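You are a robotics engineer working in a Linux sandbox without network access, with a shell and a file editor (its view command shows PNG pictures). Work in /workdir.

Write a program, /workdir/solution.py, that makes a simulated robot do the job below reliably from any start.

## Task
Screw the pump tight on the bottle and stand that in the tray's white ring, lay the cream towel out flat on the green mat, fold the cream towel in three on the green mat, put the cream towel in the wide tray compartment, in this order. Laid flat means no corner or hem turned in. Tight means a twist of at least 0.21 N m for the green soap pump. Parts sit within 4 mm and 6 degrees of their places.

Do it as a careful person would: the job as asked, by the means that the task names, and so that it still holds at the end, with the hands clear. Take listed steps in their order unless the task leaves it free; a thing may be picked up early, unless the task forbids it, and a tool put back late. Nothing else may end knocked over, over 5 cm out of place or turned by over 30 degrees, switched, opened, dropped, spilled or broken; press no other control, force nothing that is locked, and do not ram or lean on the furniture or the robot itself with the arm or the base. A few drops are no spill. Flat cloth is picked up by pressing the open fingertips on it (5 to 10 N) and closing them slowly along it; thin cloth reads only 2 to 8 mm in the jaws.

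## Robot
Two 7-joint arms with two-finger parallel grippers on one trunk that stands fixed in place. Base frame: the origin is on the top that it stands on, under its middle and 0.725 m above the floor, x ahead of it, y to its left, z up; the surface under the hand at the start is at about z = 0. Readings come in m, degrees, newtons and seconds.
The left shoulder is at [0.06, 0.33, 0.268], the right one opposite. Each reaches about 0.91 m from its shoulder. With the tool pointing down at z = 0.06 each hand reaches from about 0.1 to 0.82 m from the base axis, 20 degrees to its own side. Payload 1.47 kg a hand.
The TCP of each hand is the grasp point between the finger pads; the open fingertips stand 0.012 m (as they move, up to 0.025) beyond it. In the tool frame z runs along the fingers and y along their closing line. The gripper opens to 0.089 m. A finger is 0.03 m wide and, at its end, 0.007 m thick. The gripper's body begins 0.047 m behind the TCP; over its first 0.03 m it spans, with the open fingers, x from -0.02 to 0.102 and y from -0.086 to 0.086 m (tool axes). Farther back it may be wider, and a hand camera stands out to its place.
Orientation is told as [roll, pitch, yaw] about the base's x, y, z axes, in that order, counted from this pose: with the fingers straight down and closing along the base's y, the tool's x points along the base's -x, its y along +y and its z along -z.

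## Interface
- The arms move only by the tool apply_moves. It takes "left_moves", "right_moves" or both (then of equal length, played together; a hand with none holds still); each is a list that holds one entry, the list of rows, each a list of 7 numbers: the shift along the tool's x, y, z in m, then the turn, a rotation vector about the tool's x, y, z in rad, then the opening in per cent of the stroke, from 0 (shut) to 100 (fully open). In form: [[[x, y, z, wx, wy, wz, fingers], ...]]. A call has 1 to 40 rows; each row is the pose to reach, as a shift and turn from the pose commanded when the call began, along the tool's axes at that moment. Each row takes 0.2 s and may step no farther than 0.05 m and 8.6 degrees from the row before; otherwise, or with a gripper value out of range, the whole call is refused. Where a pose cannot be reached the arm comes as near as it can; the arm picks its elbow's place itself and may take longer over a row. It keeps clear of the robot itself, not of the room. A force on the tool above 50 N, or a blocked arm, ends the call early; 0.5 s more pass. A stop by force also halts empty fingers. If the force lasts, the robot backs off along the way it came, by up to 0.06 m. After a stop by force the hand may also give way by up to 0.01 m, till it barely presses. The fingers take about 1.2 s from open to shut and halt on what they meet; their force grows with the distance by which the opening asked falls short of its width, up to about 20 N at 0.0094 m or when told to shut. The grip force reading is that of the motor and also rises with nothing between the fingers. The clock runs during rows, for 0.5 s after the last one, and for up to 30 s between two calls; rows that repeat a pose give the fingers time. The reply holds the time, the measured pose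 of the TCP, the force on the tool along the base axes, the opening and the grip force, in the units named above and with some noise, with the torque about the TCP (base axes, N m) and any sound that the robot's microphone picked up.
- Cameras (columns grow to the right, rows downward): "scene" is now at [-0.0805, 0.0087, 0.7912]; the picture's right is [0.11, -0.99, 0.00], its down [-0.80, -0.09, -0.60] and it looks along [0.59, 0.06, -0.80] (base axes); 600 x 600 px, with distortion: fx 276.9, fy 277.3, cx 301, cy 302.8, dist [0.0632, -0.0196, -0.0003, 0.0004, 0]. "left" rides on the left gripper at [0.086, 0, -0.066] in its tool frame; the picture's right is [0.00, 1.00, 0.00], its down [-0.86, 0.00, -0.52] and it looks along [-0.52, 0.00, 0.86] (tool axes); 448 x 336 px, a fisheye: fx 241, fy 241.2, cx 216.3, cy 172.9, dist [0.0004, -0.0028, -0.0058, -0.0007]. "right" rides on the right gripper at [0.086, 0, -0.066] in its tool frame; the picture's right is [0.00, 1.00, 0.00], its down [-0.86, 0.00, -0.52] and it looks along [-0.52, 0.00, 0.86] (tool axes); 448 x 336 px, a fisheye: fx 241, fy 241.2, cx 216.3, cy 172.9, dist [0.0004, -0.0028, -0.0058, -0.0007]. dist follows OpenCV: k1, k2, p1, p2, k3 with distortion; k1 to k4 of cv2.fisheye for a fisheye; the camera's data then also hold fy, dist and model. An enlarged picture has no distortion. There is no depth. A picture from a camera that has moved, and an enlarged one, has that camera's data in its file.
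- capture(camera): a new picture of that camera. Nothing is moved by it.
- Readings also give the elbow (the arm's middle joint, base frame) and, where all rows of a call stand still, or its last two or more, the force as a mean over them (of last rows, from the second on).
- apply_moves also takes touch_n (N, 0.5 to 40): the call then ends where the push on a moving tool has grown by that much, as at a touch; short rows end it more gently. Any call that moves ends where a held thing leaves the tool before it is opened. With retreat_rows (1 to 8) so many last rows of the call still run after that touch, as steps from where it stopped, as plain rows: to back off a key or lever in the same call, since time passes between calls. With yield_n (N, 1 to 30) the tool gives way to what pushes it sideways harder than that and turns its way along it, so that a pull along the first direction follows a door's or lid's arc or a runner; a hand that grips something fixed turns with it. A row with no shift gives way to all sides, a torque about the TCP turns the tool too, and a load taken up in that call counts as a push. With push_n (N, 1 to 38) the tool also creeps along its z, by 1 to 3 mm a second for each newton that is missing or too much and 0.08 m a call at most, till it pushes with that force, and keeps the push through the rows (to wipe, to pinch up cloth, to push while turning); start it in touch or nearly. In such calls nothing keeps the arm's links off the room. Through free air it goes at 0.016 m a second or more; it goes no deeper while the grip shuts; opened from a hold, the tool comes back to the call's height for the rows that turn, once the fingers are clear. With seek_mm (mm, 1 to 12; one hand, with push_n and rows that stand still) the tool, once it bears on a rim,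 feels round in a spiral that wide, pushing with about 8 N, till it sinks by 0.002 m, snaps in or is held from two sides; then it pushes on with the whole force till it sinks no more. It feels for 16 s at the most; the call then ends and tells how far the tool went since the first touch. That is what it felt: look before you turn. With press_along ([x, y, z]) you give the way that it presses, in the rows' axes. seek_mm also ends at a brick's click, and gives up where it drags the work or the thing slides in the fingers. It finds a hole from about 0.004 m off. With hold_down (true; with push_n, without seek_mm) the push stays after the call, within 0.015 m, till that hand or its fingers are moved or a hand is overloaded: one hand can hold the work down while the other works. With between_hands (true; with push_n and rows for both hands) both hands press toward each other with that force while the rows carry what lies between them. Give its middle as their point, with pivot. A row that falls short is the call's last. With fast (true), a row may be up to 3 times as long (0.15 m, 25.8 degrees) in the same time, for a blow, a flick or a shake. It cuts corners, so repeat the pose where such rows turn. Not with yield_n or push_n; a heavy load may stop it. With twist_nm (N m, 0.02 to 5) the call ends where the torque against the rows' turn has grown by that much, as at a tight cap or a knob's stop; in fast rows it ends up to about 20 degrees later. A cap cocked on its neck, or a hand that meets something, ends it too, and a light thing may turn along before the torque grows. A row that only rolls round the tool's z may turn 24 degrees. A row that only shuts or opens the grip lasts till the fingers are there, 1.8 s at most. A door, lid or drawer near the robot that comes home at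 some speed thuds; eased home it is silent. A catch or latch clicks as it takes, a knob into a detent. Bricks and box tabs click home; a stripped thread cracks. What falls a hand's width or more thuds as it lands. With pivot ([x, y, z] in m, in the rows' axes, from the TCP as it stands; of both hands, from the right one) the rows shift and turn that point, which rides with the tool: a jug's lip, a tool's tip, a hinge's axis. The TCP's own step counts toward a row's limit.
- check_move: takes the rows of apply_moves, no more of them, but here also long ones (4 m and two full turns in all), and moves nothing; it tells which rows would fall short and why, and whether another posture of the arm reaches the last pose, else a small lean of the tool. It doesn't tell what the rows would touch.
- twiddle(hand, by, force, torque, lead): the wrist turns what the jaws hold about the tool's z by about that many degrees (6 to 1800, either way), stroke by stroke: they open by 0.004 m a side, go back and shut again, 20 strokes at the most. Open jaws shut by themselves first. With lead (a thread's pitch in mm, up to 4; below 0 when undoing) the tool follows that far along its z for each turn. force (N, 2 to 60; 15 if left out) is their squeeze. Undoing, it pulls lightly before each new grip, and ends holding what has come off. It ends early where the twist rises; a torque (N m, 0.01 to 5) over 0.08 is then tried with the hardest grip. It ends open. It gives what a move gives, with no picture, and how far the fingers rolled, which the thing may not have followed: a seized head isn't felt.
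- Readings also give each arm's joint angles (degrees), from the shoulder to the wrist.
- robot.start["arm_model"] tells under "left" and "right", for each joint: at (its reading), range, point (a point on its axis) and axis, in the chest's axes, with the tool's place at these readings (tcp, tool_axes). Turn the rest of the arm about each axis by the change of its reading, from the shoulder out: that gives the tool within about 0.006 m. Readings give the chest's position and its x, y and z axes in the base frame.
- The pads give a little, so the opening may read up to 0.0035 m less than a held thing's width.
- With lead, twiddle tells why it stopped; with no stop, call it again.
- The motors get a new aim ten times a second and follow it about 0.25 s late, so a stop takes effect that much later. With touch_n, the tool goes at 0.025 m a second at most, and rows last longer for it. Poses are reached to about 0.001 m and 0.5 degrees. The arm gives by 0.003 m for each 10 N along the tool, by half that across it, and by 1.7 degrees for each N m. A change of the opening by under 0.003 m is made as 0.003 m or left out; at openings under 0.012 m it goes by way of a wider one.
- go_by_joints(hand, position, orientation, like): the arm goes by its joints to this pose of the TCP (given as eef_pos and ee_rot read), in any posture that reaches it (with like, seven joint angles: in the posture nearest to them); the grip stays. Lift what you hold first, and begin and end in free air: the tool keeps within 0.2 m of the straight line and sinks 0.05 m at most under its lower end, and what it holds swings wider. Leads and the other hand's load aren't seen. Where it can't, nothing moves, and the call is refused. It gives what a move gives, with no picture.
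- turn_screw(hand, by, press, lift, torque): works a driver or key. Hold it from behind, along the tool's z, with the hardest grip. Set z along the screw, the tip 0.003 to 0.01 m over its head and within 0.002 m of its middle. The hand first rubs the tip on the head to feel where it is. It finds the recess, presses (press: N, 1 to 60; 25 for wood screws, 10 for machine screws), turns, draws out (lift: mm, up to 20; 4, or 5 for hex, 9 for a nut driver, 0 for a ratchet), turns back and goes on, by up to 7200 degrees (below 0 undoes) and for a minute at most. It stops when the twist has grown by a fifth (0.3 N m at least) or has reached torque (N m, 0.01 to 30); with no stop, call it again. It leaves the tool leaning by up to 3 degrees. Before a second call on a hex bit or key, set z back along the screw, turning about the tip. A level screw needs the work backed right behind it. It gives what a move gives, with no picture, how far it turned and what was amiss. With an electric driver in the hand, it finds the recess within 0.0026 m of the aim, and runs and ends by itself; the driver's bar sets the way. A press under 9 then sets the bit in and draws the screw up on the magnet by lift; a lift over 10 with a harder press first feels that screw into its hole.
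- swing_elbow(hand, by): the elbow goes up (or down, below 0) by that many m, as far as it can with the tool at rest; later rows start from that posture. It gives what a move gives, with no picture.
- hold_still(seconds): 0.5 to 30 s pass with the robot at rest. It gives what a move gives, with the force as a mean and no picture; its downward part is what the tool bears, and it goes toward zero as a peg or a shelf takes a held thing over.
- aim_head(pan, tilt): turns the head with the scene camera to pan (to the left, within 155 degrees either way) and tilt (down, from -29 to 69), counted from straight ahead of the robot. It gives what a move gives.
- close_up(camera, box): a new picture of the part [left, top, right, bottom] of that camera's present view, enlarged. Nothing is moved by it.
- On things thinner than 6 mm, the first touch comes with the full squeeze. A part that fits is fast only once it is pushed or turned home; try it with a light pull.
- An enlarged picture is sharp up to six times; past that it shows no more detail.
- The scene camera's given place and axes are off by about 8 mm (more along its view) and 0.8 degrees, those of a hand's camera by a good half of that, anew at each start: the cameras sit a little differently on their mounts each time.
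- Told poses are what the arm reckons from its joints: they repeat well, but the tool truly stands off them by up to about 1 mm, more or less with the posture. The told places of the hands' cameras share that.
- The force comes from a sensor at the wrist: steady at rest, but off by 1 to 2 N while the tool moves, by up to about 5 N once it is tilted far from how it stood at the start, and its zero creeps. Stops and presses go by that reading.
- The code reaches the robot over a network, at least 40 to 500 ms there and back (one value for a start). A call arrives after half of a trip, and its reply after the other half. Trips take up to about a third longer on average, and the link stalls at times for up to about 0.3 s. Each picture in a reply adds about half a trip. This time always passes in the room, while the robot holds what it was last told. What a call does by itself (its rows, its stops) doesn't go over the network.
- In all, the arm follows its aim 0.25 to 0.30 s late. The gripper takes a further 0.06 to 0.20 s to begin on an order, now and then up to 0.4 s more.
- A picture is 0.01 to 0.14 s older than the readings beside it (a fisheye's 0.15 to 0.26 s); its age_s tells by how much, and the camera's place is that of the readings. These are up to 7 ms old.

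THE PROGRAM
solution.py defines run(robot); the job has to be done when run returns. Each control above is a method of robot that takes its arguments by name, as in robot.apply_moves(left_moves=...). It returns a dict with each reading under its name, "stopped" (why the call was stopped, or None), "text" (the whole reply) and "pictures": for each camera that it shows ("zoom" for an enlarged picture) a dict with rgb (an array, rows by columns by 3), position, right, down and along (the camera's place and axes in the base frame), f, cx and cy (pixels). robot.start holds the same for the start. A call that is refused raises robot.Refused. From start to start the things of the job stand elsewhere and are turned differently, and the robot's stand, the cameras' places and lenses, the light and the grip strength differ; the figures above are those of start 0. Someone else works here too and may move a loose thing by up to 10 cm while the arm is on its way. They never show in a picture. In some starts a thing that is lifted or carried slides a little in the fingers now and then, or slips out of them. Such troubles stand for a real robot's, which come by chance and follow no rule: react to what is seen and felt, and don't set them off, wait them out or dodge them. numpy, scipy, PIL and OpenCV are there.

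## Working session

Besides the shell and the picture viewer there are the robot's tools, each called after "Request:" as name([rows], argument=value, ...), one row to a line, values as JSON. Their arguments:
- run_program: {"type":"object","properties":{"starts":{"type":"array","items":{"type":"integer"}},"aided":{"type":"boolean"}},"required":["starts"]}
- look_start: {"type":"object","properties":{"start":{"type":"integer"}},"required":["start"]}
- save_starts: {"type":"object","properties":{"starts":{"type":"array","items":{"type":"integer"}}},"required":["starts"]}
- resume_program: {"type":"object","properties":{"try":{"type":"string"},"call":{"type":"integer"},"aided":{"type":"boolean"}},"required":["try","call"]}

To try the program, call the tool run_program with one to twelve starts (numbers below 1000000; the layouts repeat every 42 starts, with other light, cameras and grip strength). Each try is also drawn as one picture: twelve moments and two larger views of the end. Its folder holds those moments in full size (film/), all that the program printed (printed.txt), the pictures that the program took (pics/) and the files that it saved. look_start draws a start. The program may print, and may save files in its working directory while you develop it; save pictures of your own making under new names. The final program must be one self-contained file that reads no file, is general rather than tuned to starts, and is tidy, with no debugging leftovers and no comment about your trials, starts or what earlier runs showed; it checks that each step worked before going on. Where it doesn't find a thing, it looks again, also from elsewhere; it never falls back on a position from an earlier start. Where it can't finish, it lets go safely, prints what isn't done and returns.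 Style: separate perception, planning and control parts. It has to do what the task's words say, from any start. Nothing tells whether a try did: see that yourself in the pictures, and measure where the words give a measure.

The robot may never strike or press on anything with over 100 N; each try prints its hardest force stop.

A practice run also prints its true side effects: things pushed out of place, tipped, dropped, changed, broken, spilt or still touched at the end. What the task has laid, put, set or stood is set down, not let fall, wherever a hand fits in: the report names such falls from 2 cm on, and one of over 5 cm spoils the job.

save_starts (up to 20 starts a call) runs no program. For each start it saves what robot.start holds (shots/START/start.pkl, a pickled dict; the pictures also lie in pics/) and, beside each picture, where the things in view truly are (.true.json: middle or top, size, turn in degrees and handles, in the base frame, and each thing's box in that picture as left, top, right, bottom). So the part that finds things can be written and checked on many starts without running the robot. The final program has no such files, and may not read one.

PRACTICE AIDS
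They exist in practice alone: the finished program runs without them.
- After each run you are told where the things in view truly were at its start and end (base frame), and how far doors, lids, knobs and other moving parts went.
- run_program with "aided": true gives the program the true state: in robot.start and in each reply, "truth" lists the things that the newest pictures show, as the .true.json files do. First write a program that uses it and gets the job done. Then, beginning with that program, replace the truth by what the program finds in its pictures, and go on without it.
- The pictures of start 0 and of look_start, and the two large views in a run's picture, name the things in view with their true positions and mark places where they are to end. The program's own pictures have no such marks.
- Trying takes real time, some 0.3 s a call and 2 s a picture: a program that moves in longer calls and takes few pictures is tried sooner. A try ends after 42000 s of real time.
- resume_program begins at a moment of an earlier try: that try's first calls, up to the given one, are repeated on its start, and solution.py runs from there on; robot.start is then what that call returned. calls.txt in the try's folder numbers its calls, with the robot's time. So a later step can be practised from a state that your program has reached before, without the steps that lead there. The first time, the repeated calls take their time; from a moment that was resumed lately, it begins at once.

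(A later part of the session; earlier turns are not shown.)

```bash
cd /workdir; cat src/00_head.py src/10_geom.py src/20_pic.py
```

```text
"""Screws the pump on the bottle, stands it in the ring, then flattens, folds and stows the towel.

Parts, in this order: geometry, perception, planning, control, and the job itself.
Lengths are in metres; angles are in degrees, except for joint vectors (radians).
"""
import itertools

import cv2
import numpy as np
from scipy import ndimage, optimize
from scipy.spatial.transform import Rotation

HANDS = ("left", "right")
OTHER = {"left": "right", "right": "left"}
SIDE = {"left": 1.0, "right": -1.0}
UP = np.array([0.0, 0.0, 1.0])
TOOL_DOWN = np.diag([-1.0, 1.0, -1.0])
STROKE = 0.089
TOWEL_SIZE = np.array([0.41, 0.245])
CAMERA_IN_TOOL = np.array([0.086, 0.0, -0.066])
SIGHT_PITCH = 17.0          # from the tool's z to the middle of the view that the fingers leave free


class Failure(Exception):
    """A step could not be done."""


# ---------------------------------------------------------------- geometry

def unit(v):
    v = np.asarray(v, float)
    return v / np.linalg.norm(v, axis=-1, keepdims=True)


def at_height(point, z):
    return np.array([point[0], point[1], z], float)


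def heading(yaw):
    return np.array([np.cos(np.radians(yaw)), np.sin(np.radians(yaw)), 0.0])


def bearing(v):
    return float(np.degrees(np.arctan2(v[1], v[0])))


def wrap(angle, period=360.0):
    return (angle + period / 2) % period - period / 2


def turn(axis, angle):
    return Rotation.from_rotvec(unit(axis) * angle, degrees=True).as_matrix()


def tool(yaw, lean=0.0, towards=None):
    """Tool axes with the fingers down and the camera facing `yaw`; `lean` tips the fingers that way, or `towards`."""
    return turn(heading((yaw if towards is None else towards) + 90), -lean) @ turn(UP, yaw) @ TOOL_DOWN


def axes_from_reading(angles):
    return Rotation.from_euler("xyz", angles, degrees=True).as_matrix() @ TOOL_DOWN


def reading_from_axes(axes):
    return Rotation.from_matrix(axes @ TOOL_DOWN.T).as_euler("xyz", degrees=True)


def viewpoint(target, yaw, distance, depression=90.0):
    """Tool pose from which the hand's camera looks at a target."""
    axes = tool(yaw, 90.0 - depression - SIGHT_PITCH)
    sight = tool(yaw, 90.0 - depression)[:, 2]
    return np.asarray(target) - sight * distance - axes @ CAMERA_IN_TOOL, axes


class Box:
    """A level rectangle; its first side runs along `yaw`."""

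    def __init__(self, centre, yaw, size):
        self.centre, self.yaw, self.size = at_height(centre, 0.0), float(yaw), np.asarray(size, float)
        self.along, self.across = heading(yaw), heading(yaw + 90)

    def local(self, points):
        offset = np.asarray(points)[..., :2] - self.centre[:2]
        return np.stack([offset @ self.along[:2], offset @ self.across[:2]], -1)

    def world(self, u, v, z=0.0):
        u, v = np.asarray(u, float)[..., None], np.asarray(v, float)[..., None]
        return self.centre + u * self.along + v * self.across + z * UP

    def corners(self, z=0.0):
        return self.world(np.array([1, -1, -1, 1]) * self.size[0] / 2, np.array([1, 1, -1, -1]) * self.size[1] / 2, z)

    def distance(self, points):
        """Level distance to the outline, negative inside."""
        excess = np.abs(self.local(points)) - self.size / 2
        return np.linalg.norm(np.maximum(excess, 0), axis=-1) + np.minimum(excess.max(-1), 0)


def steps_between(a, b, step, step_angle):
    angle = np.degrees(Rotation.from_matrix(a[1].T @ b[1]).magnitude())
    return max(1, int(np.ceil(max(np.linalg.norm(b[0] - a[0]) / step, angle / step_angle) - 1e-6)))


def interpolate(a, b, count):
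    """`count` poses from just after pose a up to pose b."""
    spin = Rotation.from_matrix(a[1].T @ b[1]).as_rotvec()
    return [(a[0] + (b[0] - a[0]) * t, a[1] @ Rotation.from_rotvec(spin * t).as_matrix())
            for t in np.arange(1, count + 1) / count]


# ---------------------------------------------------------------- perception: pictures

# Hues of the surfaces under neutral light, as log(red / green) and log(blue / green).
MAT, TABLE, TRAY, TOWEL, WHITE, PUMP, OTHER_HUE = range(7)
HUES = np.array([(-0.42, -0.22), (-0.20, 0.16), (0.155, -0.345), (0.03, -0.125), (0.0, 0.01), (-1.0, -0.9)])


def hue_of(rgb):
    level = np.log(np.asarray(rgb, np.float32) + 3.0)
    return np.stack([level[..., 0] - level[..., 1], level[..., 2] - level[..., 1]], -1)


def colour_cast(pictures):
    """The shift of hue that the light and a camera add, judged from the mat, the table and the tray."""
    pixels = np.concatenate([cv2.blur(p.rgb, (5, 5))[::3, ::3].reshape(-1, 3) for p in pictures])
    hues = hue_of(pixels[pixels.max(-1) > 35])
    counts = np.histogram2d(*hues.T, bins=200, range=[[-1.005, 0.995]] * 2)[0]
    density = np.sqrt(ndimage.gaussian_filter(counts, 2.5))
    shifts = np.stack(np.indices((57, 57)), -1).reshape(-1, 2) * 0.01 - 0.28
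    mat, table, tray = (ndimage.map_coordinates(density, ((shifts + HUES[k] + 1) * 100).T, order=1) for k in (MAT, TABLE, TRAY))
    return shifts[np.argmax(np.sqrt(mat * table) + 0.3 * tray)]


class Picture:
    """A picture with its camera."""

    def __init__(self, data, cast=(0.0, 0.0)):
        self.data, self.cast = data, np.asarray(cast, np.float32)
        self.rgb, self.f = data["rgb"], data["f"]
        self.position = np.asarray(data["position"], float)
        self.axes = np.array([data["right"], data["down"], data["along"]], float).T
        self.focal = np.array([data["f"], data.get("fy", data["f"])])
        self.middle = np.array([data["cx"], data["cy"]])
        self.dist, self.fisheye = data.get("dist"), data.get("model") == "fisheye"

    def placed(self, position, axes):
        place = {"position": position, "right": axes[:, 0], "down": axes[:, 1], "along": axes[:, 2]}
        return Picture({**self.data, **place}, self.cast)

    def carried(self, change, shift):
        """The same camera after a rigid motion."""
        return self.placed(change @ self.position + shift, change @ self.axes)

    def project(self, points):
        x, y, z = np.moveaxis((np.asarray(points, float) - self.position) @ self.axes, -1, 0)
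        k = self.dist
        if self.fisheye:
            radius = np.hypot(x, y) + 1e-12
            angle = np.arctan2(radius, z)
            square = np.minimum(angle, 1.3) ** 2
            scale = angle * (1 + square * (k[0] + square * (k[1] + square * (k[2] + square * k[3])))) / radius
            u, v = x * scale, y * scale
        else:
            u, v = x / np.maximum(z, 1e-3), y / np.maximum(z, 1e-3)
            if k is not None:
                square = np.minimum(u * u + v * v, 2.5)
                scale = 1 + square * (k[0] + square * (k[1] + square * k[4]))
                u, v = (u * scale + 2 * k[2] * u * v + k[3] * (square + 2 * u * u),
                        v * scale + 2 * k[3] * u * v + k[2] * (square + 2 * v * v))
        return np.stack([u, v], -1) * self.focal + self.middle

    def sample(self, points, image=None):
        """Values seen at a grid of points; zero where they are out of view."""
        uv = np.clip(self.project(points), -1e4, 1e4).astype(np.float32)
        image = self.rgb.astype(np.float32) if image is None else image
        return cv2.remap(image, uv[..., 0], uv[..., 1], cv2.INTER_LINEAR)

    def hues(self, colours):
        return hue_of(colours) - self.cast

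    def surfaces(self, colours):
        """Which surface each colour belongs to."""
        hues = self.hues(colours)
        distance = np.linalg.norm(hues[..., None, :] - HUES, axis=-1)
        kind = np.where((distance.min(-1) < 0.16) & (colours.max(-1) > 24), distance.argmin(-1), OTHER_HUE)
        return np.where((hues[..., 0] < -0.62) & (hues[..., 1] < -0.55) & (colours[..., 1] > 18), PUMP, kind)


class TopView:
    """A picture laid on a level plane: rows run along x, columns along y."""

    def __init__(self, picture, centre, radius, cell, height=0.0):
        self.picture, self.cell = picture, cell
        ticks = np.arange(-round(radius / cell), round(radius / cell) + 1) * cell
        self.origin = np.array([centre[0] + ticks[0], centre[1] + ticks[0], height])
        self.points = self.place(np.stack(np.indices((len(ticks), len(ticks))), -1))
        self.colours = picture.sample(self.points, cv2.GaussianBlur(picture.rgb.astype(np.float32), (0, 0), 0.8))
        self.kind = picture.surfaces(self.colours)

    def place(self, cells):
        cells = np.asarray(cells, float)
        return self.origin + np.concatenate([cells * self.cell, 0 * cells[..., :1]], -1)

    def at(self, field, points):
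        cells = (np.asarray(points)[..., :2] - self.origin[:2]) / self.cell
        return ndimage.map_coordinates(field, np.moveaxis(cells, -1, 0), order=1)


def behind_balls(eye, points, balls):
    """Which points have one of the balls (x, y, z, radius) between them and the eye."""
    sight, hidden = unit(points - eye).astype(np.float32), np.zeros(points.shape[:-1], bool)
    for ball in balls:
        offset = ball[:3] - eye
        hidden |= sight @ offset.astype(np.float32) > np.sqrt(max(offset @ offset - ball[3] ** 2, 0.0))
    return hidden
```

```bash
cd /workdir; cat src/21_scene.py src/24_towel_see.py
```

```text
# ---------------------------------------------------------------- perception: the mat, the tray and the cameras

MAT_SIZE = np.array([0.5, 0.4])
TRAY_SIZE = np.array([0.26, 0.32])
TRAY_HEIGHT = 0.02
TRAY_FLOOR = 0.005
MOUNT_ERROR = {"scene": (0.008, 0.014), "left": (0.0045, 0.008), "right": (0.0045, 0.008)}
ARM_ERROR = (0.0005, 0.001)


def find_rectangle(pictures, size, height, inside, outside):
    """The rectangle that best parts one surface from those around it, and the share of it that was seen."""
    cell, votes = 0.005, 0.0
    for picture in pictures:
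        view = TopView(picture, [0.35, 0.0], 0.8, cell, height)
        votes = votes + np.float32(view.kind == inside) - np.float32(np.isin(view.kind, outside))
    votes = np.clip(votes, -1, 1).astype(np.float32)
    offsets = np.stack(np.indices((141, 141)), -1) * cell - 0.35
    found = []
    for yaw in range(0, 180, 3):
        depth = Box([0, 0], yaw, size).distance(offsets)
        shape = np.float32(depth < 0) - np.float32((depth >= 0) & (depth < 0.03))
        score = cv2.filter2D(votes, -1, shape, borderType=cv2.BORDER_CONSTANT)
        found.append((score.max(), yaw, np.unravel_index(score.argmax(), score.shape)))
    _, yaw, peak = max(found)
    box = Box(view.place(peak), yaw, size)
    return box, float(np.mean(votes[box.distance(view.points) < 0]))


def sides(box):
    """Middle, outward normal and length of each side."""
    return [(box.centre + sign * normal * depth / 2, sign * normal, length) for sign in (1, -1)
            for normal, depth, length in ((box.along, *box.size), (box.across, *box.size[::-1]))]


def edge_points(picture, middle, normal, length, reach, inside, outside):
    """Points along a side, within `reach` of it, where one surface gives way to another."""
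    along = np.linspace(-0.5, 0.5, 31)[:, None, None] * (length - 0.035) * np.cross(UP, normal)
    across = np.linspace(-1, 1, 61)[:, None] * (reach + 0.008) * normal
    grid = middle + along + across
    colours = sum(picture.sample(grid + np.cross(UP, normal) * shift) for shift in (-0.003, 0, 0.003)) / 3
    kind, span, points = picture.surfaces(colours), int(round(30 * 0.008 / (reach + 0.008))), []
    for row, kinds, line in zip(colours, kind, grid):
        fit = np.cumsum(kinds == inside) - np.cumsum(np.isin(kinds, outside))
        k = int(np.mean(np.flatnonzero(fit == fit.max())))
        if not span <= k < len(row) - span:
            continue
        before, after = slice(k - span, k - span // 2), slice(k + span // 2 + 1, k + span + 1)
        if np.all(kinds[before] == inside) and np.all(np.isin(kinds[after], outside)):
            a, b = row[before].mean(0), row[after].mean(0)
            share = (row[k - span:k + span + 1] - b) @ (a - b) / ((a - b) @ (a - b))
            points.append(line[k - span] + (line[1] - line[0]) * (share.sum() - 0.5))
    return np.array(points).reshape(-1, 3)


def corrected(picture, mount, error):
    """The picture with its camera shifted and turned by an error that is given in the mount's axes."""
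    change = Rotation.from_rotvec(mount @ error[3:]).as_matrix()
    return picture.placed(picture.position + mount @ error[:3], change @ picture.axes)


def calibrate(shots, mat):
    """Fits the mat's place and each camera's mounting error to the mat's edges in (camera, mount, picture) shots."""
    cameras = list(MOUNT_ERROR)
    spread = np.concatenate([[0.05, 0.05, 5.0]] + [np.repeat(MOUNT_ERROR[c], 3) for c in cameras]
                            + [np.repeat(ARM_ERROR, 3)] * len(shots))

    def unpack(x):
        x = x * spread
        errors = x[3:].reshape(-1, 6)
        placed = [corrected(picture, mount, errors[cameras.index(camera)] + errors[3 + i])
                  for i, (camera, mount, picture) in enumerate(shots)]
        return Box(mat.centre[:2] + x[:2], mat.yaw + x[2], mat.size), dict(zip(cameras, errors)), placed

    def misses(x, rays):
        box, _, placed = unpack(x)
        out = [x]
        for picture, seen in zip(placed, rays):
            for (middle, normal, _), ray in zip(sides(box), seen):
                plane = unit(np.cross(middle - picture.position, np.cross(UP, normal)))
                miss = ray @ picture.axes.T @ plane / 0.0012
                out.append(miss / (1 + miss ** 2 / 4) ** 0.35)
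        return np.concatenate(out)

    x = np.zeros(len(spread))
    for reach in (0.035, 0.012, 0.006):
        box, _, placed = unpack(x)
        rays = [[unit(edge_points(p, *side, reach, MAT, [TABLE]) - p.position) @ p.axes for side in sides(box)]
                for p in placed]
        x = optimize.least_squares(misses, x, args=(rays,), max_nfev=12).x
    return unpack(x)[:2]


def refine_tray(pictures, tray):
    """Fits the tray to its outline, which is the top of a wall seen from within and the foot of one seen from outside."""
    for reach in (0.016, 0.006):
        rows, misses = [np.diag([0.02, 0.02, 0.002])], [np.zeros(3)]
        for picture, (middle, normal, length) in itertools.product(pictures, sides(tray)):
            height = 0.0 if (picture.position - middle) @ normal > 0 else TRAY_HEIGHT
            points = edge_points(picture, middle + UP * height, normal, length - 0.02, reach, TRAY, [MAT, TABLE])
            lever = np.cross(points - tray.centre, normal)[:, 2]
            rows.append(np.column_stack([np.tile(normal[:2], (len(points), 1)), lever]))
            misses.append((points - middle) @ normal)
        rows, misses = np.vstack(rows), np.concatenate(misses)
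        step = optimize.least_squares(lambda x: rows @ x - misses, np.zeros(3), loss="soft_l1", f_scale=0.001).x
        tray = Box(tray.centre[:2] + step[:2], tray.yaw + np.degrees(step[2]), tray.size)
    return tray


# ---------------------------------------------------------------- perception: the towel

class Corner:
    """A point of the towel's outline; `inward` is the bearing that halves its angle."""

    def __init__(self, point, inward, angle=90.0, fault=0.0, index=0):
        self.point, self.inward, self.angle, self.fault, self.index = at_height(point, 0.0), inward, angle, fault, index

    def hem(self, sense):
        """The way in which the outline leaves the corner: forwards (1) or backwards (-1)."""
        return heading(self.inward - sense * self.angle / 2)


def fit_line(points):
    """Middle, direction and roughness of the line through level points."""
    middle = points.mean(0)
    _, spread, axes = np.linalg.svd(points[:, :2] - middle[:2], full_matrices=False)
    direction = at_height(axes[0], 0.0)
    return middle, direction * np.sign(direction @ (points[-1] - points[0])), spread[1] / np.sqrt(len(points))


class Outline:
    """The towel as seen from above: its area, its counter-clockwise outline and the corners on that."""

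    STEP = 0.002

    def __init__(self, picture, centre, radius, hidden=None, height=0.004):
        self.view = view = TopView(picture, centre, radius, 0.0015, height)
        self.area, self.points, self.corners = 0.0, np.zeros((0, 3)), []
        hues = picture.hues(cv2.GaussianBlur(view.colours, (0, 0), 1.0)) - HUES[TOWEL]
        bright = view.colours.max(-1) > 24
        cloth = bright & (hues[..., 0] > -0.19) & (hues[..., 0] < 0.12) & (np.abs(hues[..., 1] + 0.015) < 0.095)
        unseen = ~cloth & ~np.isin(view.kind, (MAT, TABLE, TRAY))
        if hidden is not None:
            unseen |= hidden(view.points)
            cloth &= ~unseen
        self.unseen = ndimage.binary_opening(unseen, iterations=4)
        labels, count = ndimage.label(ndimage.binary_opening(cloth, iterations=2))
        if not count:
            return
        cloth = labels == 1 + np.argmax(np.bincount(labels.ravel())[1:])
        hull = cv2.fillConvexPoly(np.zeros(cloth.shape, np.uint8), cv2.convexHull(np.argwhere(cloth)[:, ::-1].copy()), 1)
        self.mask = ndimage.binary_fill_holes(ndimage.binary_closing(cloth | (hull.astype(bool) & self.unseen), iterations=2))
        border = max(cv2.findContours(self.mask.astype(np.uint8), cv2.RETR_EXTERNAL, cv2.CHAIN_APPROX_NONE)[0], key=len)
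        self.area = self.mask.sum() * view.cell ** 2
        if self.area > 0.001:
            self._trace(view.place(border[:, 0, ::-1]) * [1, 1, 0])
            self._find_corners()

    def _trace(self, points):
        points = ndimage.gaussian_filter1d(points, 1.0, axis=0, mode="wrap")
        if np.cross(points, np.roll(points, -1, 0))[:, 2].sum() < 0:
            points = points[::-1]
        run = np.r_[0, np.cumsum(np.linalg.norm(np.diff(points, axis=0), axis=1))]
        self.points = np.stack([np.interp(np.arange(0, run[-1], self.STEP), run, p) for p in points.T], 1)

    def section(self, first, last):
        return self.points[np.arange(first, first + (last - first) % len(self.points) + 1) % len(self.points)]

    def _find_corners(self):
        ahead, behind = (np.roll(self.points, -k, 0) - self.points for k in (12, -12))
        angles = np.degrees(np.arctan2(np.cross(ahead, behind)[:, 2], np.sum(ahead * behind, 1))) % 360
        doubtful = ndimage.binary_dilation(self.unseen, iterations=5).astype(np.float32)
        for i in np.flatnonzero((angles == ndimage.minimum_filter1d(angles, 17, mode="wrap")) & (angles < 140)):
            (a, back, rough_a), (b, on, rough_b) = fit_line(self.section(i - 20, i - 3)[::-1]), fit_line(self.section(i + 3, i + 20))
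            angle = (bearing(back) - bearing(on)) % 360
            tip = self.points[i]
            meeting = a + back * np.cross(b - a, on)[2] / (np.cross(back, on)[2] + 1e-9)
            blunt = min(np.linalg.norm(meeting - tip), 0.02)
            fault = np.sqrt(((angle - 87) / 24) ** 2 + (rough_a ** 2 + rough_b ** 2) / 0.0016 ** 2 + (blunt / 0.007) ** 2)
            fault += 3 * self.view.at(doubtful, self.section(i - 6, i + 6)).max()
            point = meeting if blunt < 0.006 else tip
            self.corners.append(Corner(point, bearing(on) + angle / 2, angle, fault, i))

    def best_corners(self):
        """Corners in the order in which they are likely to be the towel's own: clean, and standing out."""
        middle = self.points.mean(0)
        return sorted(self.corners, key=lambda c: c.fault - 8 * np.linalg.norm(c.point - middle))

    def nearest(self, point, within):
        near = [c for c in self.corners if np.linalg.norm(c.point - at_height(point, 0)) < within]
        return min(near, key=lambda c: np.linalg.norm(c.point - at_height(point, 0)) + 0.004 * c.fault, default=None)

    def long_sides(self):
        """Pairs of corners with a whole long hem lying open between them, the cleanest first."""
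        pairs = []
        for a, b in itertools.permutations(self.corners, 2):
            chord, hem = b.point - a.point, self.section(a.index, b.index)
            length, bow = np.linalg.norm(chord), np.abs(np.cross(hem - a.point, unit(chord))[:, 2]).max()
            if abs(length - TOWEL_SIZE[0] + 0.01) < 0.04 and bow < 0.05 and len(hem) * self.STEP < TOWEL_SIZE[0] + 0.035:
                pairs.append((a.fault + b.fault + 30 * bow, a, b))
        return sorted(pairs, key=lambda pair: pair[0])

    def flaps(self):
        """Where the towel lies doubled along its diagonal: the notch, and for both flaps their tip and far corner."""
        tips = [c for c in self.corners if c.fault < 1.6]
        for a, b in sorted(itertools.permutations(tips, 2), key=lambda pair: pair[0].fault + pair[1].fault):
            chord, hem = b.point - a.point, self.section(a.index, b.index)
            depth = np.cross(unit(chord), hem - a.point)[:, 2]
            notch = hem[depth.argmax()]
            arms = np.linalg.norm(notch - a.point) + np.linalg.norm(notch - b.point)
            if 0.13 < np.linalg.norm(chord) < 0.3 and depth.max() > 0.025 and len(hem) * self.STEP < arms + 0.015:
                return notch, [(tip, self.far_end(tip.point, notch - tip.point)) for tip in (a, b)]
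        return None

    def far_end(self, start, way):
        """The end of the towel that lies farthest from a point, roughly in a given direction."""
        offsets = self.points - start
        index = int(np.argmax(np.linalg.norm(offsets, axis=1) + offsets @ unit(way)))
        tip = self.points[index]
        body = self.view.points[self.mask] * [1, 1, 0]
        inward = bearing(body[np.linalg.norm(body - tip, axis=1) < 0.06].mean(0) - tip)
        corner = self.nearest(tip, 0.012)
        return corner if corner and corner.fault < 1.6 else Corner(tip, inward, 60.0, 3.0, index)

    def rectangle(self):
        """The rectangle that fits the outline, its length first and pointing to the left."""
        (x, y), size, yaw = cv2.minAreaRect(self.points[:, :2].astype(np.float32) * 1000)
        box = Box([x / 1000, y / 1000], yaw, np.array(size) / 1000)
        for _ in range(3):
            local = box.local(self.points)
            excess = np.abs(local) - box.size / 2
            axis, rows = excess.argmax(1), np.arange(len(local))
            sign = np.sign(local[rows, axis])
            slopes = np.zeros((len(local), 5))
            slopes[rows, axis], slopes[rows, 2 + axis] = sign, 0.5
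            slopes[:, 4] = -sign * np.where(axis == 0, local[:, 1], -local[:, 0])
            step = optimize.least_squares(lambda s: slopes @ s - excess.max(1), np.zeros(5), loss="soft_l1", f_scale=0.003).x
            box = Box(box.world(*step[:2]), box.yaw + np.degrees(step[4]), box.size + step[2:4])
        yaw = box.yaw + (90 if box.size[1] > box.size[0] else 0)
        return Box(box.centre, 90 + wrap(yaw - 90, 180), np.sort(box.size)[::-1])


def hem_strength(picture, start, way):
    """How plainly a hem runs on across the cloth from a point, within some degrees of a direction."""
    light = np.log(cv2.GaussianBlur(picture.rgb.astype(np.float32), (0, 0), 1.0).sum(-1) + 10)
    along, across = np.arange(0.007, 0.04, 0.001)[:, None, None], np.arange(-0.009, 0.0091, 0.0005)[:, None]
    strengths = []
    for yaw in bearing(way) + np.arange(-12, 13, 3):
        strip = picture.sample(at_height(start, 0.008) + along * heading(yaw) + across * heading(yaw + 90), light)
        slope = ndimage.gaussian_filter1d(ndimage.uniform_filter1d(strip, 7, axis=0), 2.0, axis=1, order=1)
        strengths.append(np.abs(np.median(slope, axis=0))[6:-6].max())
    return max(strengths)
```

```bash
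cd /workdir; cat src/30_arm.py src/35_plan.py src/36_cloth_plan.py
```

```text
# ---------------------------------------------------------------- planning: the arms

# Balls that cover the right arm: (link, x, y, z, radius), from the shoulder with all joints at zero.
ARM_BALLS = np.array([
    (0, 0, 0, -0.235, 0.060), (0, 0, 0, -0.160, 0.052), (1, 0, 0, -0.080, 0.052), (1, 0, 0, 0.000, 0.058),
    (2, 0, 0.085, 0.000, 0.055), (2, 0, 0.080, 0.105, 0.052), (2, 0, 0, 0.130, 0.055), (2, 0, 0, 0.210, 0.050),
    (3, 0.045, 0, 0.285, 0.062), (4, 0.050, -0.085, 0.293, 0.052), (4, -0.010, -0.075, 0.385, 0.050),
    (4, -0.025, 0, 0.420, 0.050), (4, -0.025, 0, 0.490, 0.046), (5, -0.025, -0.050, 0.555, 0.042),
    (5, -0.025, -0.055, 0.635, 0.044), (6, -0.025, 0.010, 0.635, 0.048), (6, -0.101, 0, 0.635, 0.048),
    (6, -0.101, 0, 0.705, 0.044)])
# Balls that cover a gripper and its camera: (x, y, z, radius) in the tool frame.
HAND_BALLS = np.array([
    (0, 0, -0.125, 0.040), (0, 0, -0.075, 0.030), (0.048, 0, -0.095, 0.022), (0.084, 0, -0.073, 0.024),
    (0, 0.050, -0.062, 0.022), (0, -0.050, -0.062, 0.022), (0, 0.025, -0.020, 0.017), (0, -0.025, -0.020, 0.017)])
BALL_RADII = np.r_[ARM_BALLS[:, 4], HAND_BALLS[:, 3]]
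FIRST_HAND_BALL = len(ARM_BALLS)
FIRST_WRIST_BALL = FIRST_HAND_BALL - 4
FIRST_ELBOW_BALL = 8
# The head's pole with its bracket: (x, y, z, radius).
POLE_BALLS = np.array([(0, 0, 0.03, 0.045), (0, 0, 0.09, 0.04), (0.04, 0, 0.125, 0.026)]
                      + [(-0.01 - 0.17 * z, 0, z, 0.028) for z in np.arange(0.18, 0.7, 0.05)]
                      + [(-0.13, 0, 0.78, 0.09)])
REST_POSTURE = np.radians([0, -32, 0, 118, 0, 94, 0])


def ball_gaps(a, radii_a, b, radii_b):
    """Smallest gap between two sets of balls; the leading axes are batches."""
    distance = np.linalg.norm(a[..., :, None, :] - b[..., None, :, :], axis=-1)
    return (distance - radii_a[:, None] - radii_b[None, :]).min(axis=(-1, -2))


class Arm:
    """Kinematics of one arm. Every method works on a batch of joint vectors."""

    def __init__(self, start, hand):
        model = start["arm_model"][hand]
        chest, origin = np.array(start["chest axes"]).T, np.array(start["chest position"])
        self.hand = hand
        self.limits = np.radians(model["range"])
        self.balls_at_zero = np.zeros((len(ARM_BALLS), 3))
        self._describe(np.array(model["point"]) @ chest.T + origin, np.array(model["axis"]) @ chest.T,
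                       chest @ model["tcp"] + origin, chest @ np.array(model["tool_axes"]).T)
        tcp, axes, points, directions, _ = self.forward(-np.radians([model["at"]]))
        self._describe(points[0], directions[0], tcp[0], axes[0])
        self.shoulder = self.points[0]
        self.balls_at_zero = self.shoulder + ARM_BALLS[:, 1:4] * [1, -SIDE[hand], 1]

    def _describe(self, points, directions, tcp, axes):
        self.points, self.directions, self.tcp = points, unit(directions), tcp
        self.axes = Rotation.from_matrix(axes).as_matrix()
        self.cross = np.array([np.cross(np.eye(3), d) for d in self.directions])

    def forward(self, q):
        """TCP, tool axes, joint points, joint axes and the frames of the links."""
        rotation, shift = np.tile(np.eye(3), (len(q), 1, 1)), np.zeros((len(q), 3))
        points, directions, frames = [], [], []
        for i, k in enumerate(self.cross):
            frames.append((rotation, shift))
            points.append(rotation @ self.points[i] + shift)
            directions.append(rotation @ self.directions[i])
            angle = q[:, i, None, None]
            rotation = rotation @ (np.eye(3) + np.sin(angle) * k + (1 - np.cos(angle)) * (k @ k))
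            shift = points[-1] - rotation @ self.points[i]
        return rotation @ self.tcp + shift, rotation @ self.axes, np.stack(points, 1), np.stack(directions, 1), frames

    def balls(self, q):
        tcp, axes, _, _, frames = self.forward(q)
        arm = [frames[int(link)][0] @ centre + frames[int(link)][1]
               for link, centre in zip(ARM_BALLS[:, 0], self.balls_at_zero)]
        hand = tcp[:, None] + HAND_BALLS[:, :3] @ axes.transpose(0, 2, 1)
        return np.concatenate([np.stack(arm, 1), hand], 1)

    def solve(self, q, position, axes, rounds):
        """Least joint motion from q towards a pose; gives the joints and the miss that is left."""
        for _ in range(rounds):
            tcp, now, points, directions, _ = self.forward(q)
            spin = Rotation.from_matrix(axes @ now.transpose(0, 2, 1)).as_rotvec()
            error = np.concatenate([position - tcp, 0.25 * spin], 1)
            jacobian = np.concatenate([np.cross(directions, tcp[:, None] - points), 0.25 * directions], 2)
            gram = jacobian.transpose(0, 2, 1) @ jacobian + 2e-4 * np.eye(6)
            change = (jacobian @ np.linalg.solve(gram, error[..., None]))[..., 0]
            q = q + change / np.maximum(1.0, np.abs(change).max(1, keepdims=True) / 0.5)
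        return q, np.linalg.norm(error, axis=1)

    def postures(self, positions, axes):
        """Postures with the elbow swung variously for each pose, and the pose that each belongs to."""
        swings = np.radians([-100, -70, -40, -15, 15, 40, 70, 100])
        owner = np.repeat(np.arange(len(positions)), len(swings))
        swing = np.tile(swings, len(positions))
        positions, axes = positions[owner], axes[owner]
        wrist = positions - 0.2 * axes[:, :, 2] - self.shoulder
        sense = self.directions[0, 2]
        azimuth = np.arctan2(wrist[:, 1], wrist[:, 0])
        roll = np.arctan2(axes[:, 1, 0], axes[:, 0, 0]) - azimuth
        far = np.clip((np.linalg.norm(wrist[:, :2], axis=1) - 0.3) / 0.35, 0, 1)
        q = np.stack([sense * (azimuth + swing * (1 - 0.7 * far)), -0.6 + 1.2 * far, -sense * swing * 0.8,
                      2.3 - 1.5 * far, 0 * far, 1.3 + 0 * far, -sense * wrap(roll, 2 * np.pi)], 1)
        q, miss = self.solve(q, positions, axes, 24)
        q = wrap(q, 2 * np.pi)
        good = (miss < 1e-3) & (self.room_in_joints(q) > 0.03) & (np.abs(q[:, 4]) < 2.6)
        return q[good], owner[good]

    def room_in_joints(self, q):
        room = np.minimum(q - self.limits[:, 0], self.limits[:, 1] - q)
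        return np.minimum(room.min(1), q[:, 3] - 0.12)

    def clearance(self, balls):
        """Smallest gap of the arm to itself, the pole and the table."""
        radii, elbow, wrist, hand = BALL_RADII, FIRST_ELBOW_BALL, FIRST_WRIST_BALL, FIRST_HAND_BALL
        gaps = [ball_gaps(balls[:, wrist:], radii[wrist:], balls[:, :elbow], radii[:elbow]),
                ball_gaps(balls[:, hand:], radii[hand:], balls[:, elbow:wrist + 2], radii[elbow:wrist + 2]) + 0.01,
                ball_gaps(balls[:, 4:], radii[4:], POLE_BALLS[:, :3], POLE_BALLS[:, 3]),
                (balls[:, 4:hand, 2] - radii[4:hand]).min(1) - 0.01,
                (balls[:, hand:-2, 2] - radii[hand:-2]).min(1) + 0.005]
        return np.min(gaps, axis=0)


# ---------------------------------------------------------------- planning: motions

class Room:
    """Where the arms may go: low over the known work area only, and clear of the things in it."""

    SAFE_HEIGHT = 0.36
    LOW_HEIGHT = 0.05

    def __init__(self):
        self.mat = self.tray = None
        self.things = {}

    def gap(self, balls, ignore=()):
        centres, radii = balls[:, 4:], BALL_RADII[4:]
        x, y, z = centres[..., 0], centres[..., 1], centres[..., 2] - radii
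        within = np.minimum(0.62 - np.abs(y) - radii, 0.95 - x - radii)
        low = np.minimum(np.minimum(0.43 - x - radii, x - radii + 0.17), z - self.LOW_HEIGHT)
        if self.mat is not None:
            off = self.mat.distance(centres)
            low = np.maximum(low, np.maximum(0.06 - off, np.minimum(0.11 - off - radii, z - self.LOW_HEIGHT)))
        if self.tray is not None:
            near = 0.33 - self.tray.distance(centres) - radii
            low = np.maximum(low, near)
            if abs(self.tray.centre[1]) > 0.25:
                within = np.where(y * self.tray.centre[1] > 0, np.maximum(within, near), within)
        gaps = [within.min(1), np.maximum(low, z - self.SAFE_HEIGHT).min(1)]
        if self.tray is not None:
            gaps.append(np.maximum(self.tray.distance(centres) - radii, z - 0.015)[:, :-2].min(1))
        for name, thing in self.things.items():
            if name not in ignore:
                gaps.append(ball_gaps(centres, radii, thing[:, :3], thing[:, 3]))
        return np.min(gaps, axis=0)


class Plan:
    """One chosen way through a script: its number, its poses and the joints along them."""

    def __init__(self, index, poses, joints, merit):
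        self.index, self.poses, self.joints, self.merit = index, poses, joints, merit


class Planner:
    """Chooses among scripts (lists of tool poses) by rehearsing them on the model of the arms."""

    def __init__(self, start, room):
        self.arms = {hand: Arm(start, hand) for hand in HANDS}
        self.room = room

    @staticmethod
    def _counts(*script_sets):
        return [max(steps_between(s[i], s[i + 1], 0.07, 16.0) for scripts in script_sets for s in scripts)
                for i in range(len(script_sets[0][0]) - 1)]

    def _rehearse(self, hand, scripts, counts, now, from_here, costs, ignore, other):
        """Feasible runs of the scripts, best first: script numbers, joints, balls and merits."""
        arm = self.arms[hand]
        paths = [s[:1] + [pose for a, b, n in zip(s, s[1:], counts) for pose in interpolate(a, b, n)] for s in scripts]
        positions = np.array([[pose[0] for pose in path] for path in paths])
        axes = np.array([[pose[1] for pose in path] for path in paths])
        if from_here:
            q, owner = np.tile(now, (len(scripts), 1)), np.arange(len(scripts))
        else:
            q, owner = arm.postures(positions[:, 0], axes[:, 0])
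        other_balls = None if other is None else self.arms[OTHER[hand]].balls(other[None])[0]
        joints, balls = np.zeros((len(q), 0, 7)), np.zeros((len(q), 0, len(BALL_RADII), 3))
        ease = np.tile([1.0, 1.0], (len(q), 1))
        for k in range(positions.shape[1]):
            if not len(q):
                break
            q, miss = arm.solve(q, positions[owner, k], axes[owner, k], 3)
            b = arm.balls(q)
            gap = np.minimum(arm.clearance(b), self.room.gap(b, ignore))
            if other_balls is not None:
                gap = np.minimum(gap, ball_gaps(b, BALL_RADII, other_balls, BALL_RADII))
            if k or not from_here:
                ease = np.minimum(ease, np.stack([gap, arm.room_in_joints(q)], 1))
            keep = (miss < 0.004) & (ease[:, 0] > 0) & (ease[:, 1] > 0.01)
            joints, balls = np.concatenate([joints, q[:, None]], 1)[keep], np.concatenate([balls, b[:, None]], 1)[keep]
            q, owner, ease = q[keep], owner[keep], ease[keep]
        if not len(q):
            return owner, joints, balls, np.zeros(0)
        merit = (40 * np.minimum(ease[:, 0], 0.035) + 3 * np.minimum(ease[:, 1], 0.35)
                 + 4 * np.minimum(balls[:, :, FIRST_ELBOW_BALL, 2].min(1), 0.52)
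                 - 0.12 * np.linalg.norm(joints[:, 0] - now, axis=1) - np.asarray(costs)[owner])
        order = np.argsort(-merit)
        return owner[order], joints[order], balls[order], merit[order]

    def one(self, hand, scripts, now, costs=None, from_here=False, ignore=(), beside=True):
        """Plans for one hand, best first; with `beside` the other arm stays where it is."""
        costs = np.zeros(len(scripts)) if costs is None else costs
        owner, joints, _, merit = self._rehearse(hand, scripts, self._counts(scripts), now[hand], from_here, costs,
                                                 ignore, now[OTHER[hand]] if beside else None)
        return [Plan(int(i), scripts[i], q, m) for i, q, m in zip(owner, joints, merit)]

    def both(self, scripts, now, costs=None, from_here=(), ignore=(), touching=False):
        """The best pair of plans for both hands moving together, or None; `touching` lets the fingers come close."""
        counts = self._counts(*scripts.values())
        runs = {}
        for hand in HANDS:
            cost = np.zeros(len(scripts[hand])) if costs is None else costs[hand]
            run = self._rehearse(hand, scripts[hand], counts, now[hand], hand in from_here, cost, ignore, None)
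            if not len(run[0]):
                return None
            spread = np.argsort([np.sum(run[0][:i] == script) for i, script in enumerate(run[0])], kind="stable")
            runs[hand] = [part[spread[:36]] for part in run]
        left, right = runs["left"], runs["right"]
        first = FIRST_ELBOW_BALL
        outer = slice(first, -2 if touching else None)
        gaps = np.array([ball_gaps(b[None, :, outer], BALL_RADII[outer], right[2][:, :, outer], BALL_RADII[outer]).min(1)
                         for b in left[2]])
        for hand, shape in (("left", (-1, 1)), ("right", (1, -1))):
            base = runs[OTHER[hand]][2][0, 0, :first]
            gaps = np.minimum(gaps, ball_gaps(runs[hand][2], BALL_RADII, base, BALL_RADII[:first]).min(1).reshape(shape))
        merit = np.where(gaps > 0, left[3][:, None] + right[3][None, :] + 60 * np.minimum(gaps, 0.04), -np.inf)
        best = np.unravel_index(np.argmax(merit), merit.shape)
        if not np.isfinite(merit[best]):
            return None
        return {hand: Plan(int(runs[hand][0][i]), scripts[hand][runs[hand][0][i]], runs[hand][1][i], merit[best])
                for hand, i in zip(HANDS, best)}

    def swing_gap(self, hand, start, goal, other, ignore=()):
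        """Smallest gap on the way when all joints go evenly from one posture to another."""
        arm = self.arms[hand]
        balls = arm.balls(np.linspace(start, goal, 24)[1:-1])
        other_balls = self.arms[OTHER[hand]].balls(other[None])[0]
        return min(arm.clearance(balls).min(), self.room.gap(balls, ignore).min(),
                   ball_gaps(balls, BALL_RADII, other_balls, BALL_RADII).min())

    def route(self, hand, goal, now, ignore=()):
        """Postures that lead to the goal posture: straight if that is clear, else by a higher way."""
        arm, start, other = self.arms[hand], now[hand], now[OTHER[hand]]
        if self.swing_gap(hand, start, goal, other, ignore) > 0.012:
            return [goal]
        ends = np.array([start, goal])
        tcp, axes = arm.forward(ends)[:2]
        raised, _ = arm.solve(ends, np.column_stack([tcp[:, :2], np.maximum(tcp[:, 2] + 0.05, 0.36)]), axes, 12)
        raised = np.where(arm.room_in_joints(raised)[:, None] > 0, raised, ends)
        rests = [np.r_[REST_POSTURE[:6], roll] for roll in (0.0, np.clip(start[6], -2, 2), np.clip(goal[6], -2, 2))]
        routes = [[], [raised[0]], [raised[1]], [raised[0], raised[1]]] + [[rest] for rest in rests]
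        routes += [[raised[0], rest, raised[1]] for rest in rests]

        def worth(stops):
            way = [start] + stops + [goal]
            gap = min(self.swing_gap(hand, a, b, other, ignore) for a, b in zip(way, way[1:]))
            return min(gap, 0.015) - 0.001 * len(stops)
        return max(routes, key=worth) + [goal]


# ---------------------------------------------------------------- planning: the towel

PINCH_OPENING = 0.071
PINCH_INSET = 0.025
PINCH_HEIGHT = 0.02
HOVER_HEIGHT = 0.12
LAY_HEIGHT = 0.034


def choose_site(room):
    """Where the flat towel fits best: on the mat, off the tray and the pole, its length across the robot."""
    ticks = np.linspace(-0.5, 0.5, 17)
    rim = np.array([(a, b) for a in ticks for b in ticks if 0.5 in (abs(a), abs(b))]) * TOWEL_SIZE
    u, v = np.meshgrid(np.arange(-0.15, 0.151, 0.005), np.arange(-0.15, 0.151, 0.005))
    centres = room.mat.world(u.ravel(), v.ravel())
    choices = []
    for yaw in 90 + wrap(room.mat.yaw, 90) + np.array([0, -5, 5, -10, 10]):
        shape = Box([0, 0], yaw, TOWEL_SIZE)
        outline = centres[:, None] + shape.world(rim[:, 0], rim[:, 1])
        margins = [(-room.mat.distance(outline).max(1), 1.0, 0.02), (room.tray.distance(outline).min(1) - 0.005, 2.0, 0.02),
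                   (shape.distance(-centres) - 0.05, 2.0, 0.02)]
        merit = -sum(weight * np.maximum(wish - margin, 0) ** 2 for margin, weight, wish in margins)
        merit -= 0.004 * np.sum((centres[:, :2] - [0.4, 0.0]) ** 2, axis=1) + 2e-6 * abs(yaw - 90)
        choices.append((merit.max(), Box(centres[merit.argmax()], yaw, TOWEL_SIZE)))
    return max(choices, key=lambda choice: choice[0])[1]


class Pinch:
    """A way of pinching the cloth at a point; `outlet` is the bearing in which the cloth leaves the fingers."""

    def __init__(self, point, outlet, flip, lean, cost):
        self.point, self.outlet, self.flip, self.lean, self.cost = point, outlet, flip, lean, cost
        self.axes = tool(outlet + flip, lean)

    def pose(self, height):
        tip = at_height(self.point, height - PINCH_HEIGHT + 0.015 * abs(np.sin(np.radians(self.lean))))
        return tip - self.axes[:, 2] * PINCH_HEIGHT, self.axes

    def approach(self):
        return [self.pose(HOVER_HEIGHT), self.pose(PINCH_HEIGHT)]

    def held(self, position, outlet, lean=(0.0, 0.0)):
        """The pose that holds the cloth at a position with its outlet turned to a bearing."""
        return position, tool(outlet + self.flip, *lean)


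def fingers_clear(room, point, outlet):
    """Whether the open fingertips can land at a point without meeting the tray or the pole."""
    tips = Box(point, outlet, [0.034, PINCH_OPENING + 0.03])
    spots = tips.world(*np.meshgrid(np.linspace(-0.5, 0.5, 3) * tips.size[0], np.linspace(-0.5, 0.5, 7) * tips.size[1]))
    return room.tray.distance(spots).min() > 0.004 and np.linalg.norm(spots[..., :2], axis=-1).min() > 0.055


def corner_pinches(room, corner):
    """The better ways of pinching a corner."""
    places = []
    for inset, twist in itertools.product((PINCH_INSET, 0.035, 0.05, 0.07, 0.1), (0, -20, 20, -40, 40)):
        point, outlet = corner.point + heading(corner.inward) * inset, corner.inward + twist
        if fingers_clear(room, point, outlet):
            places.append((60 * (inset - PINCH_INSET) + abs(twist) / 30, point, outlet))
    return [Pinch(point, outlet, flip, lean, cost + abs(lean) / 20)
            for cost, point, outlet in sorted(places, key=lambda place: place[0])[:3]
            for flip in (0, 180) for lean in (0, 25, -25)]


def leans(hand, point):
    """Leans (angle, bearing) worth trying at a point: outwards for reach, inwards near the arm's own foot."""
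    offset = point - [0.06, 0.33 * SIDE[hand], 0.07]
    if np.linalg.norm(offset[:2]) < 0.32 and np.linalg.norm(offset) < 0.45:
        return [(0, 0), (25, 180), (45, 180)]
    if np.linalg.norm(offset) > 0.55:
        return [(0, 0), (25, bearing(offset)), (50, bearing(offset))]
    return [(0, 0)] * 3
```

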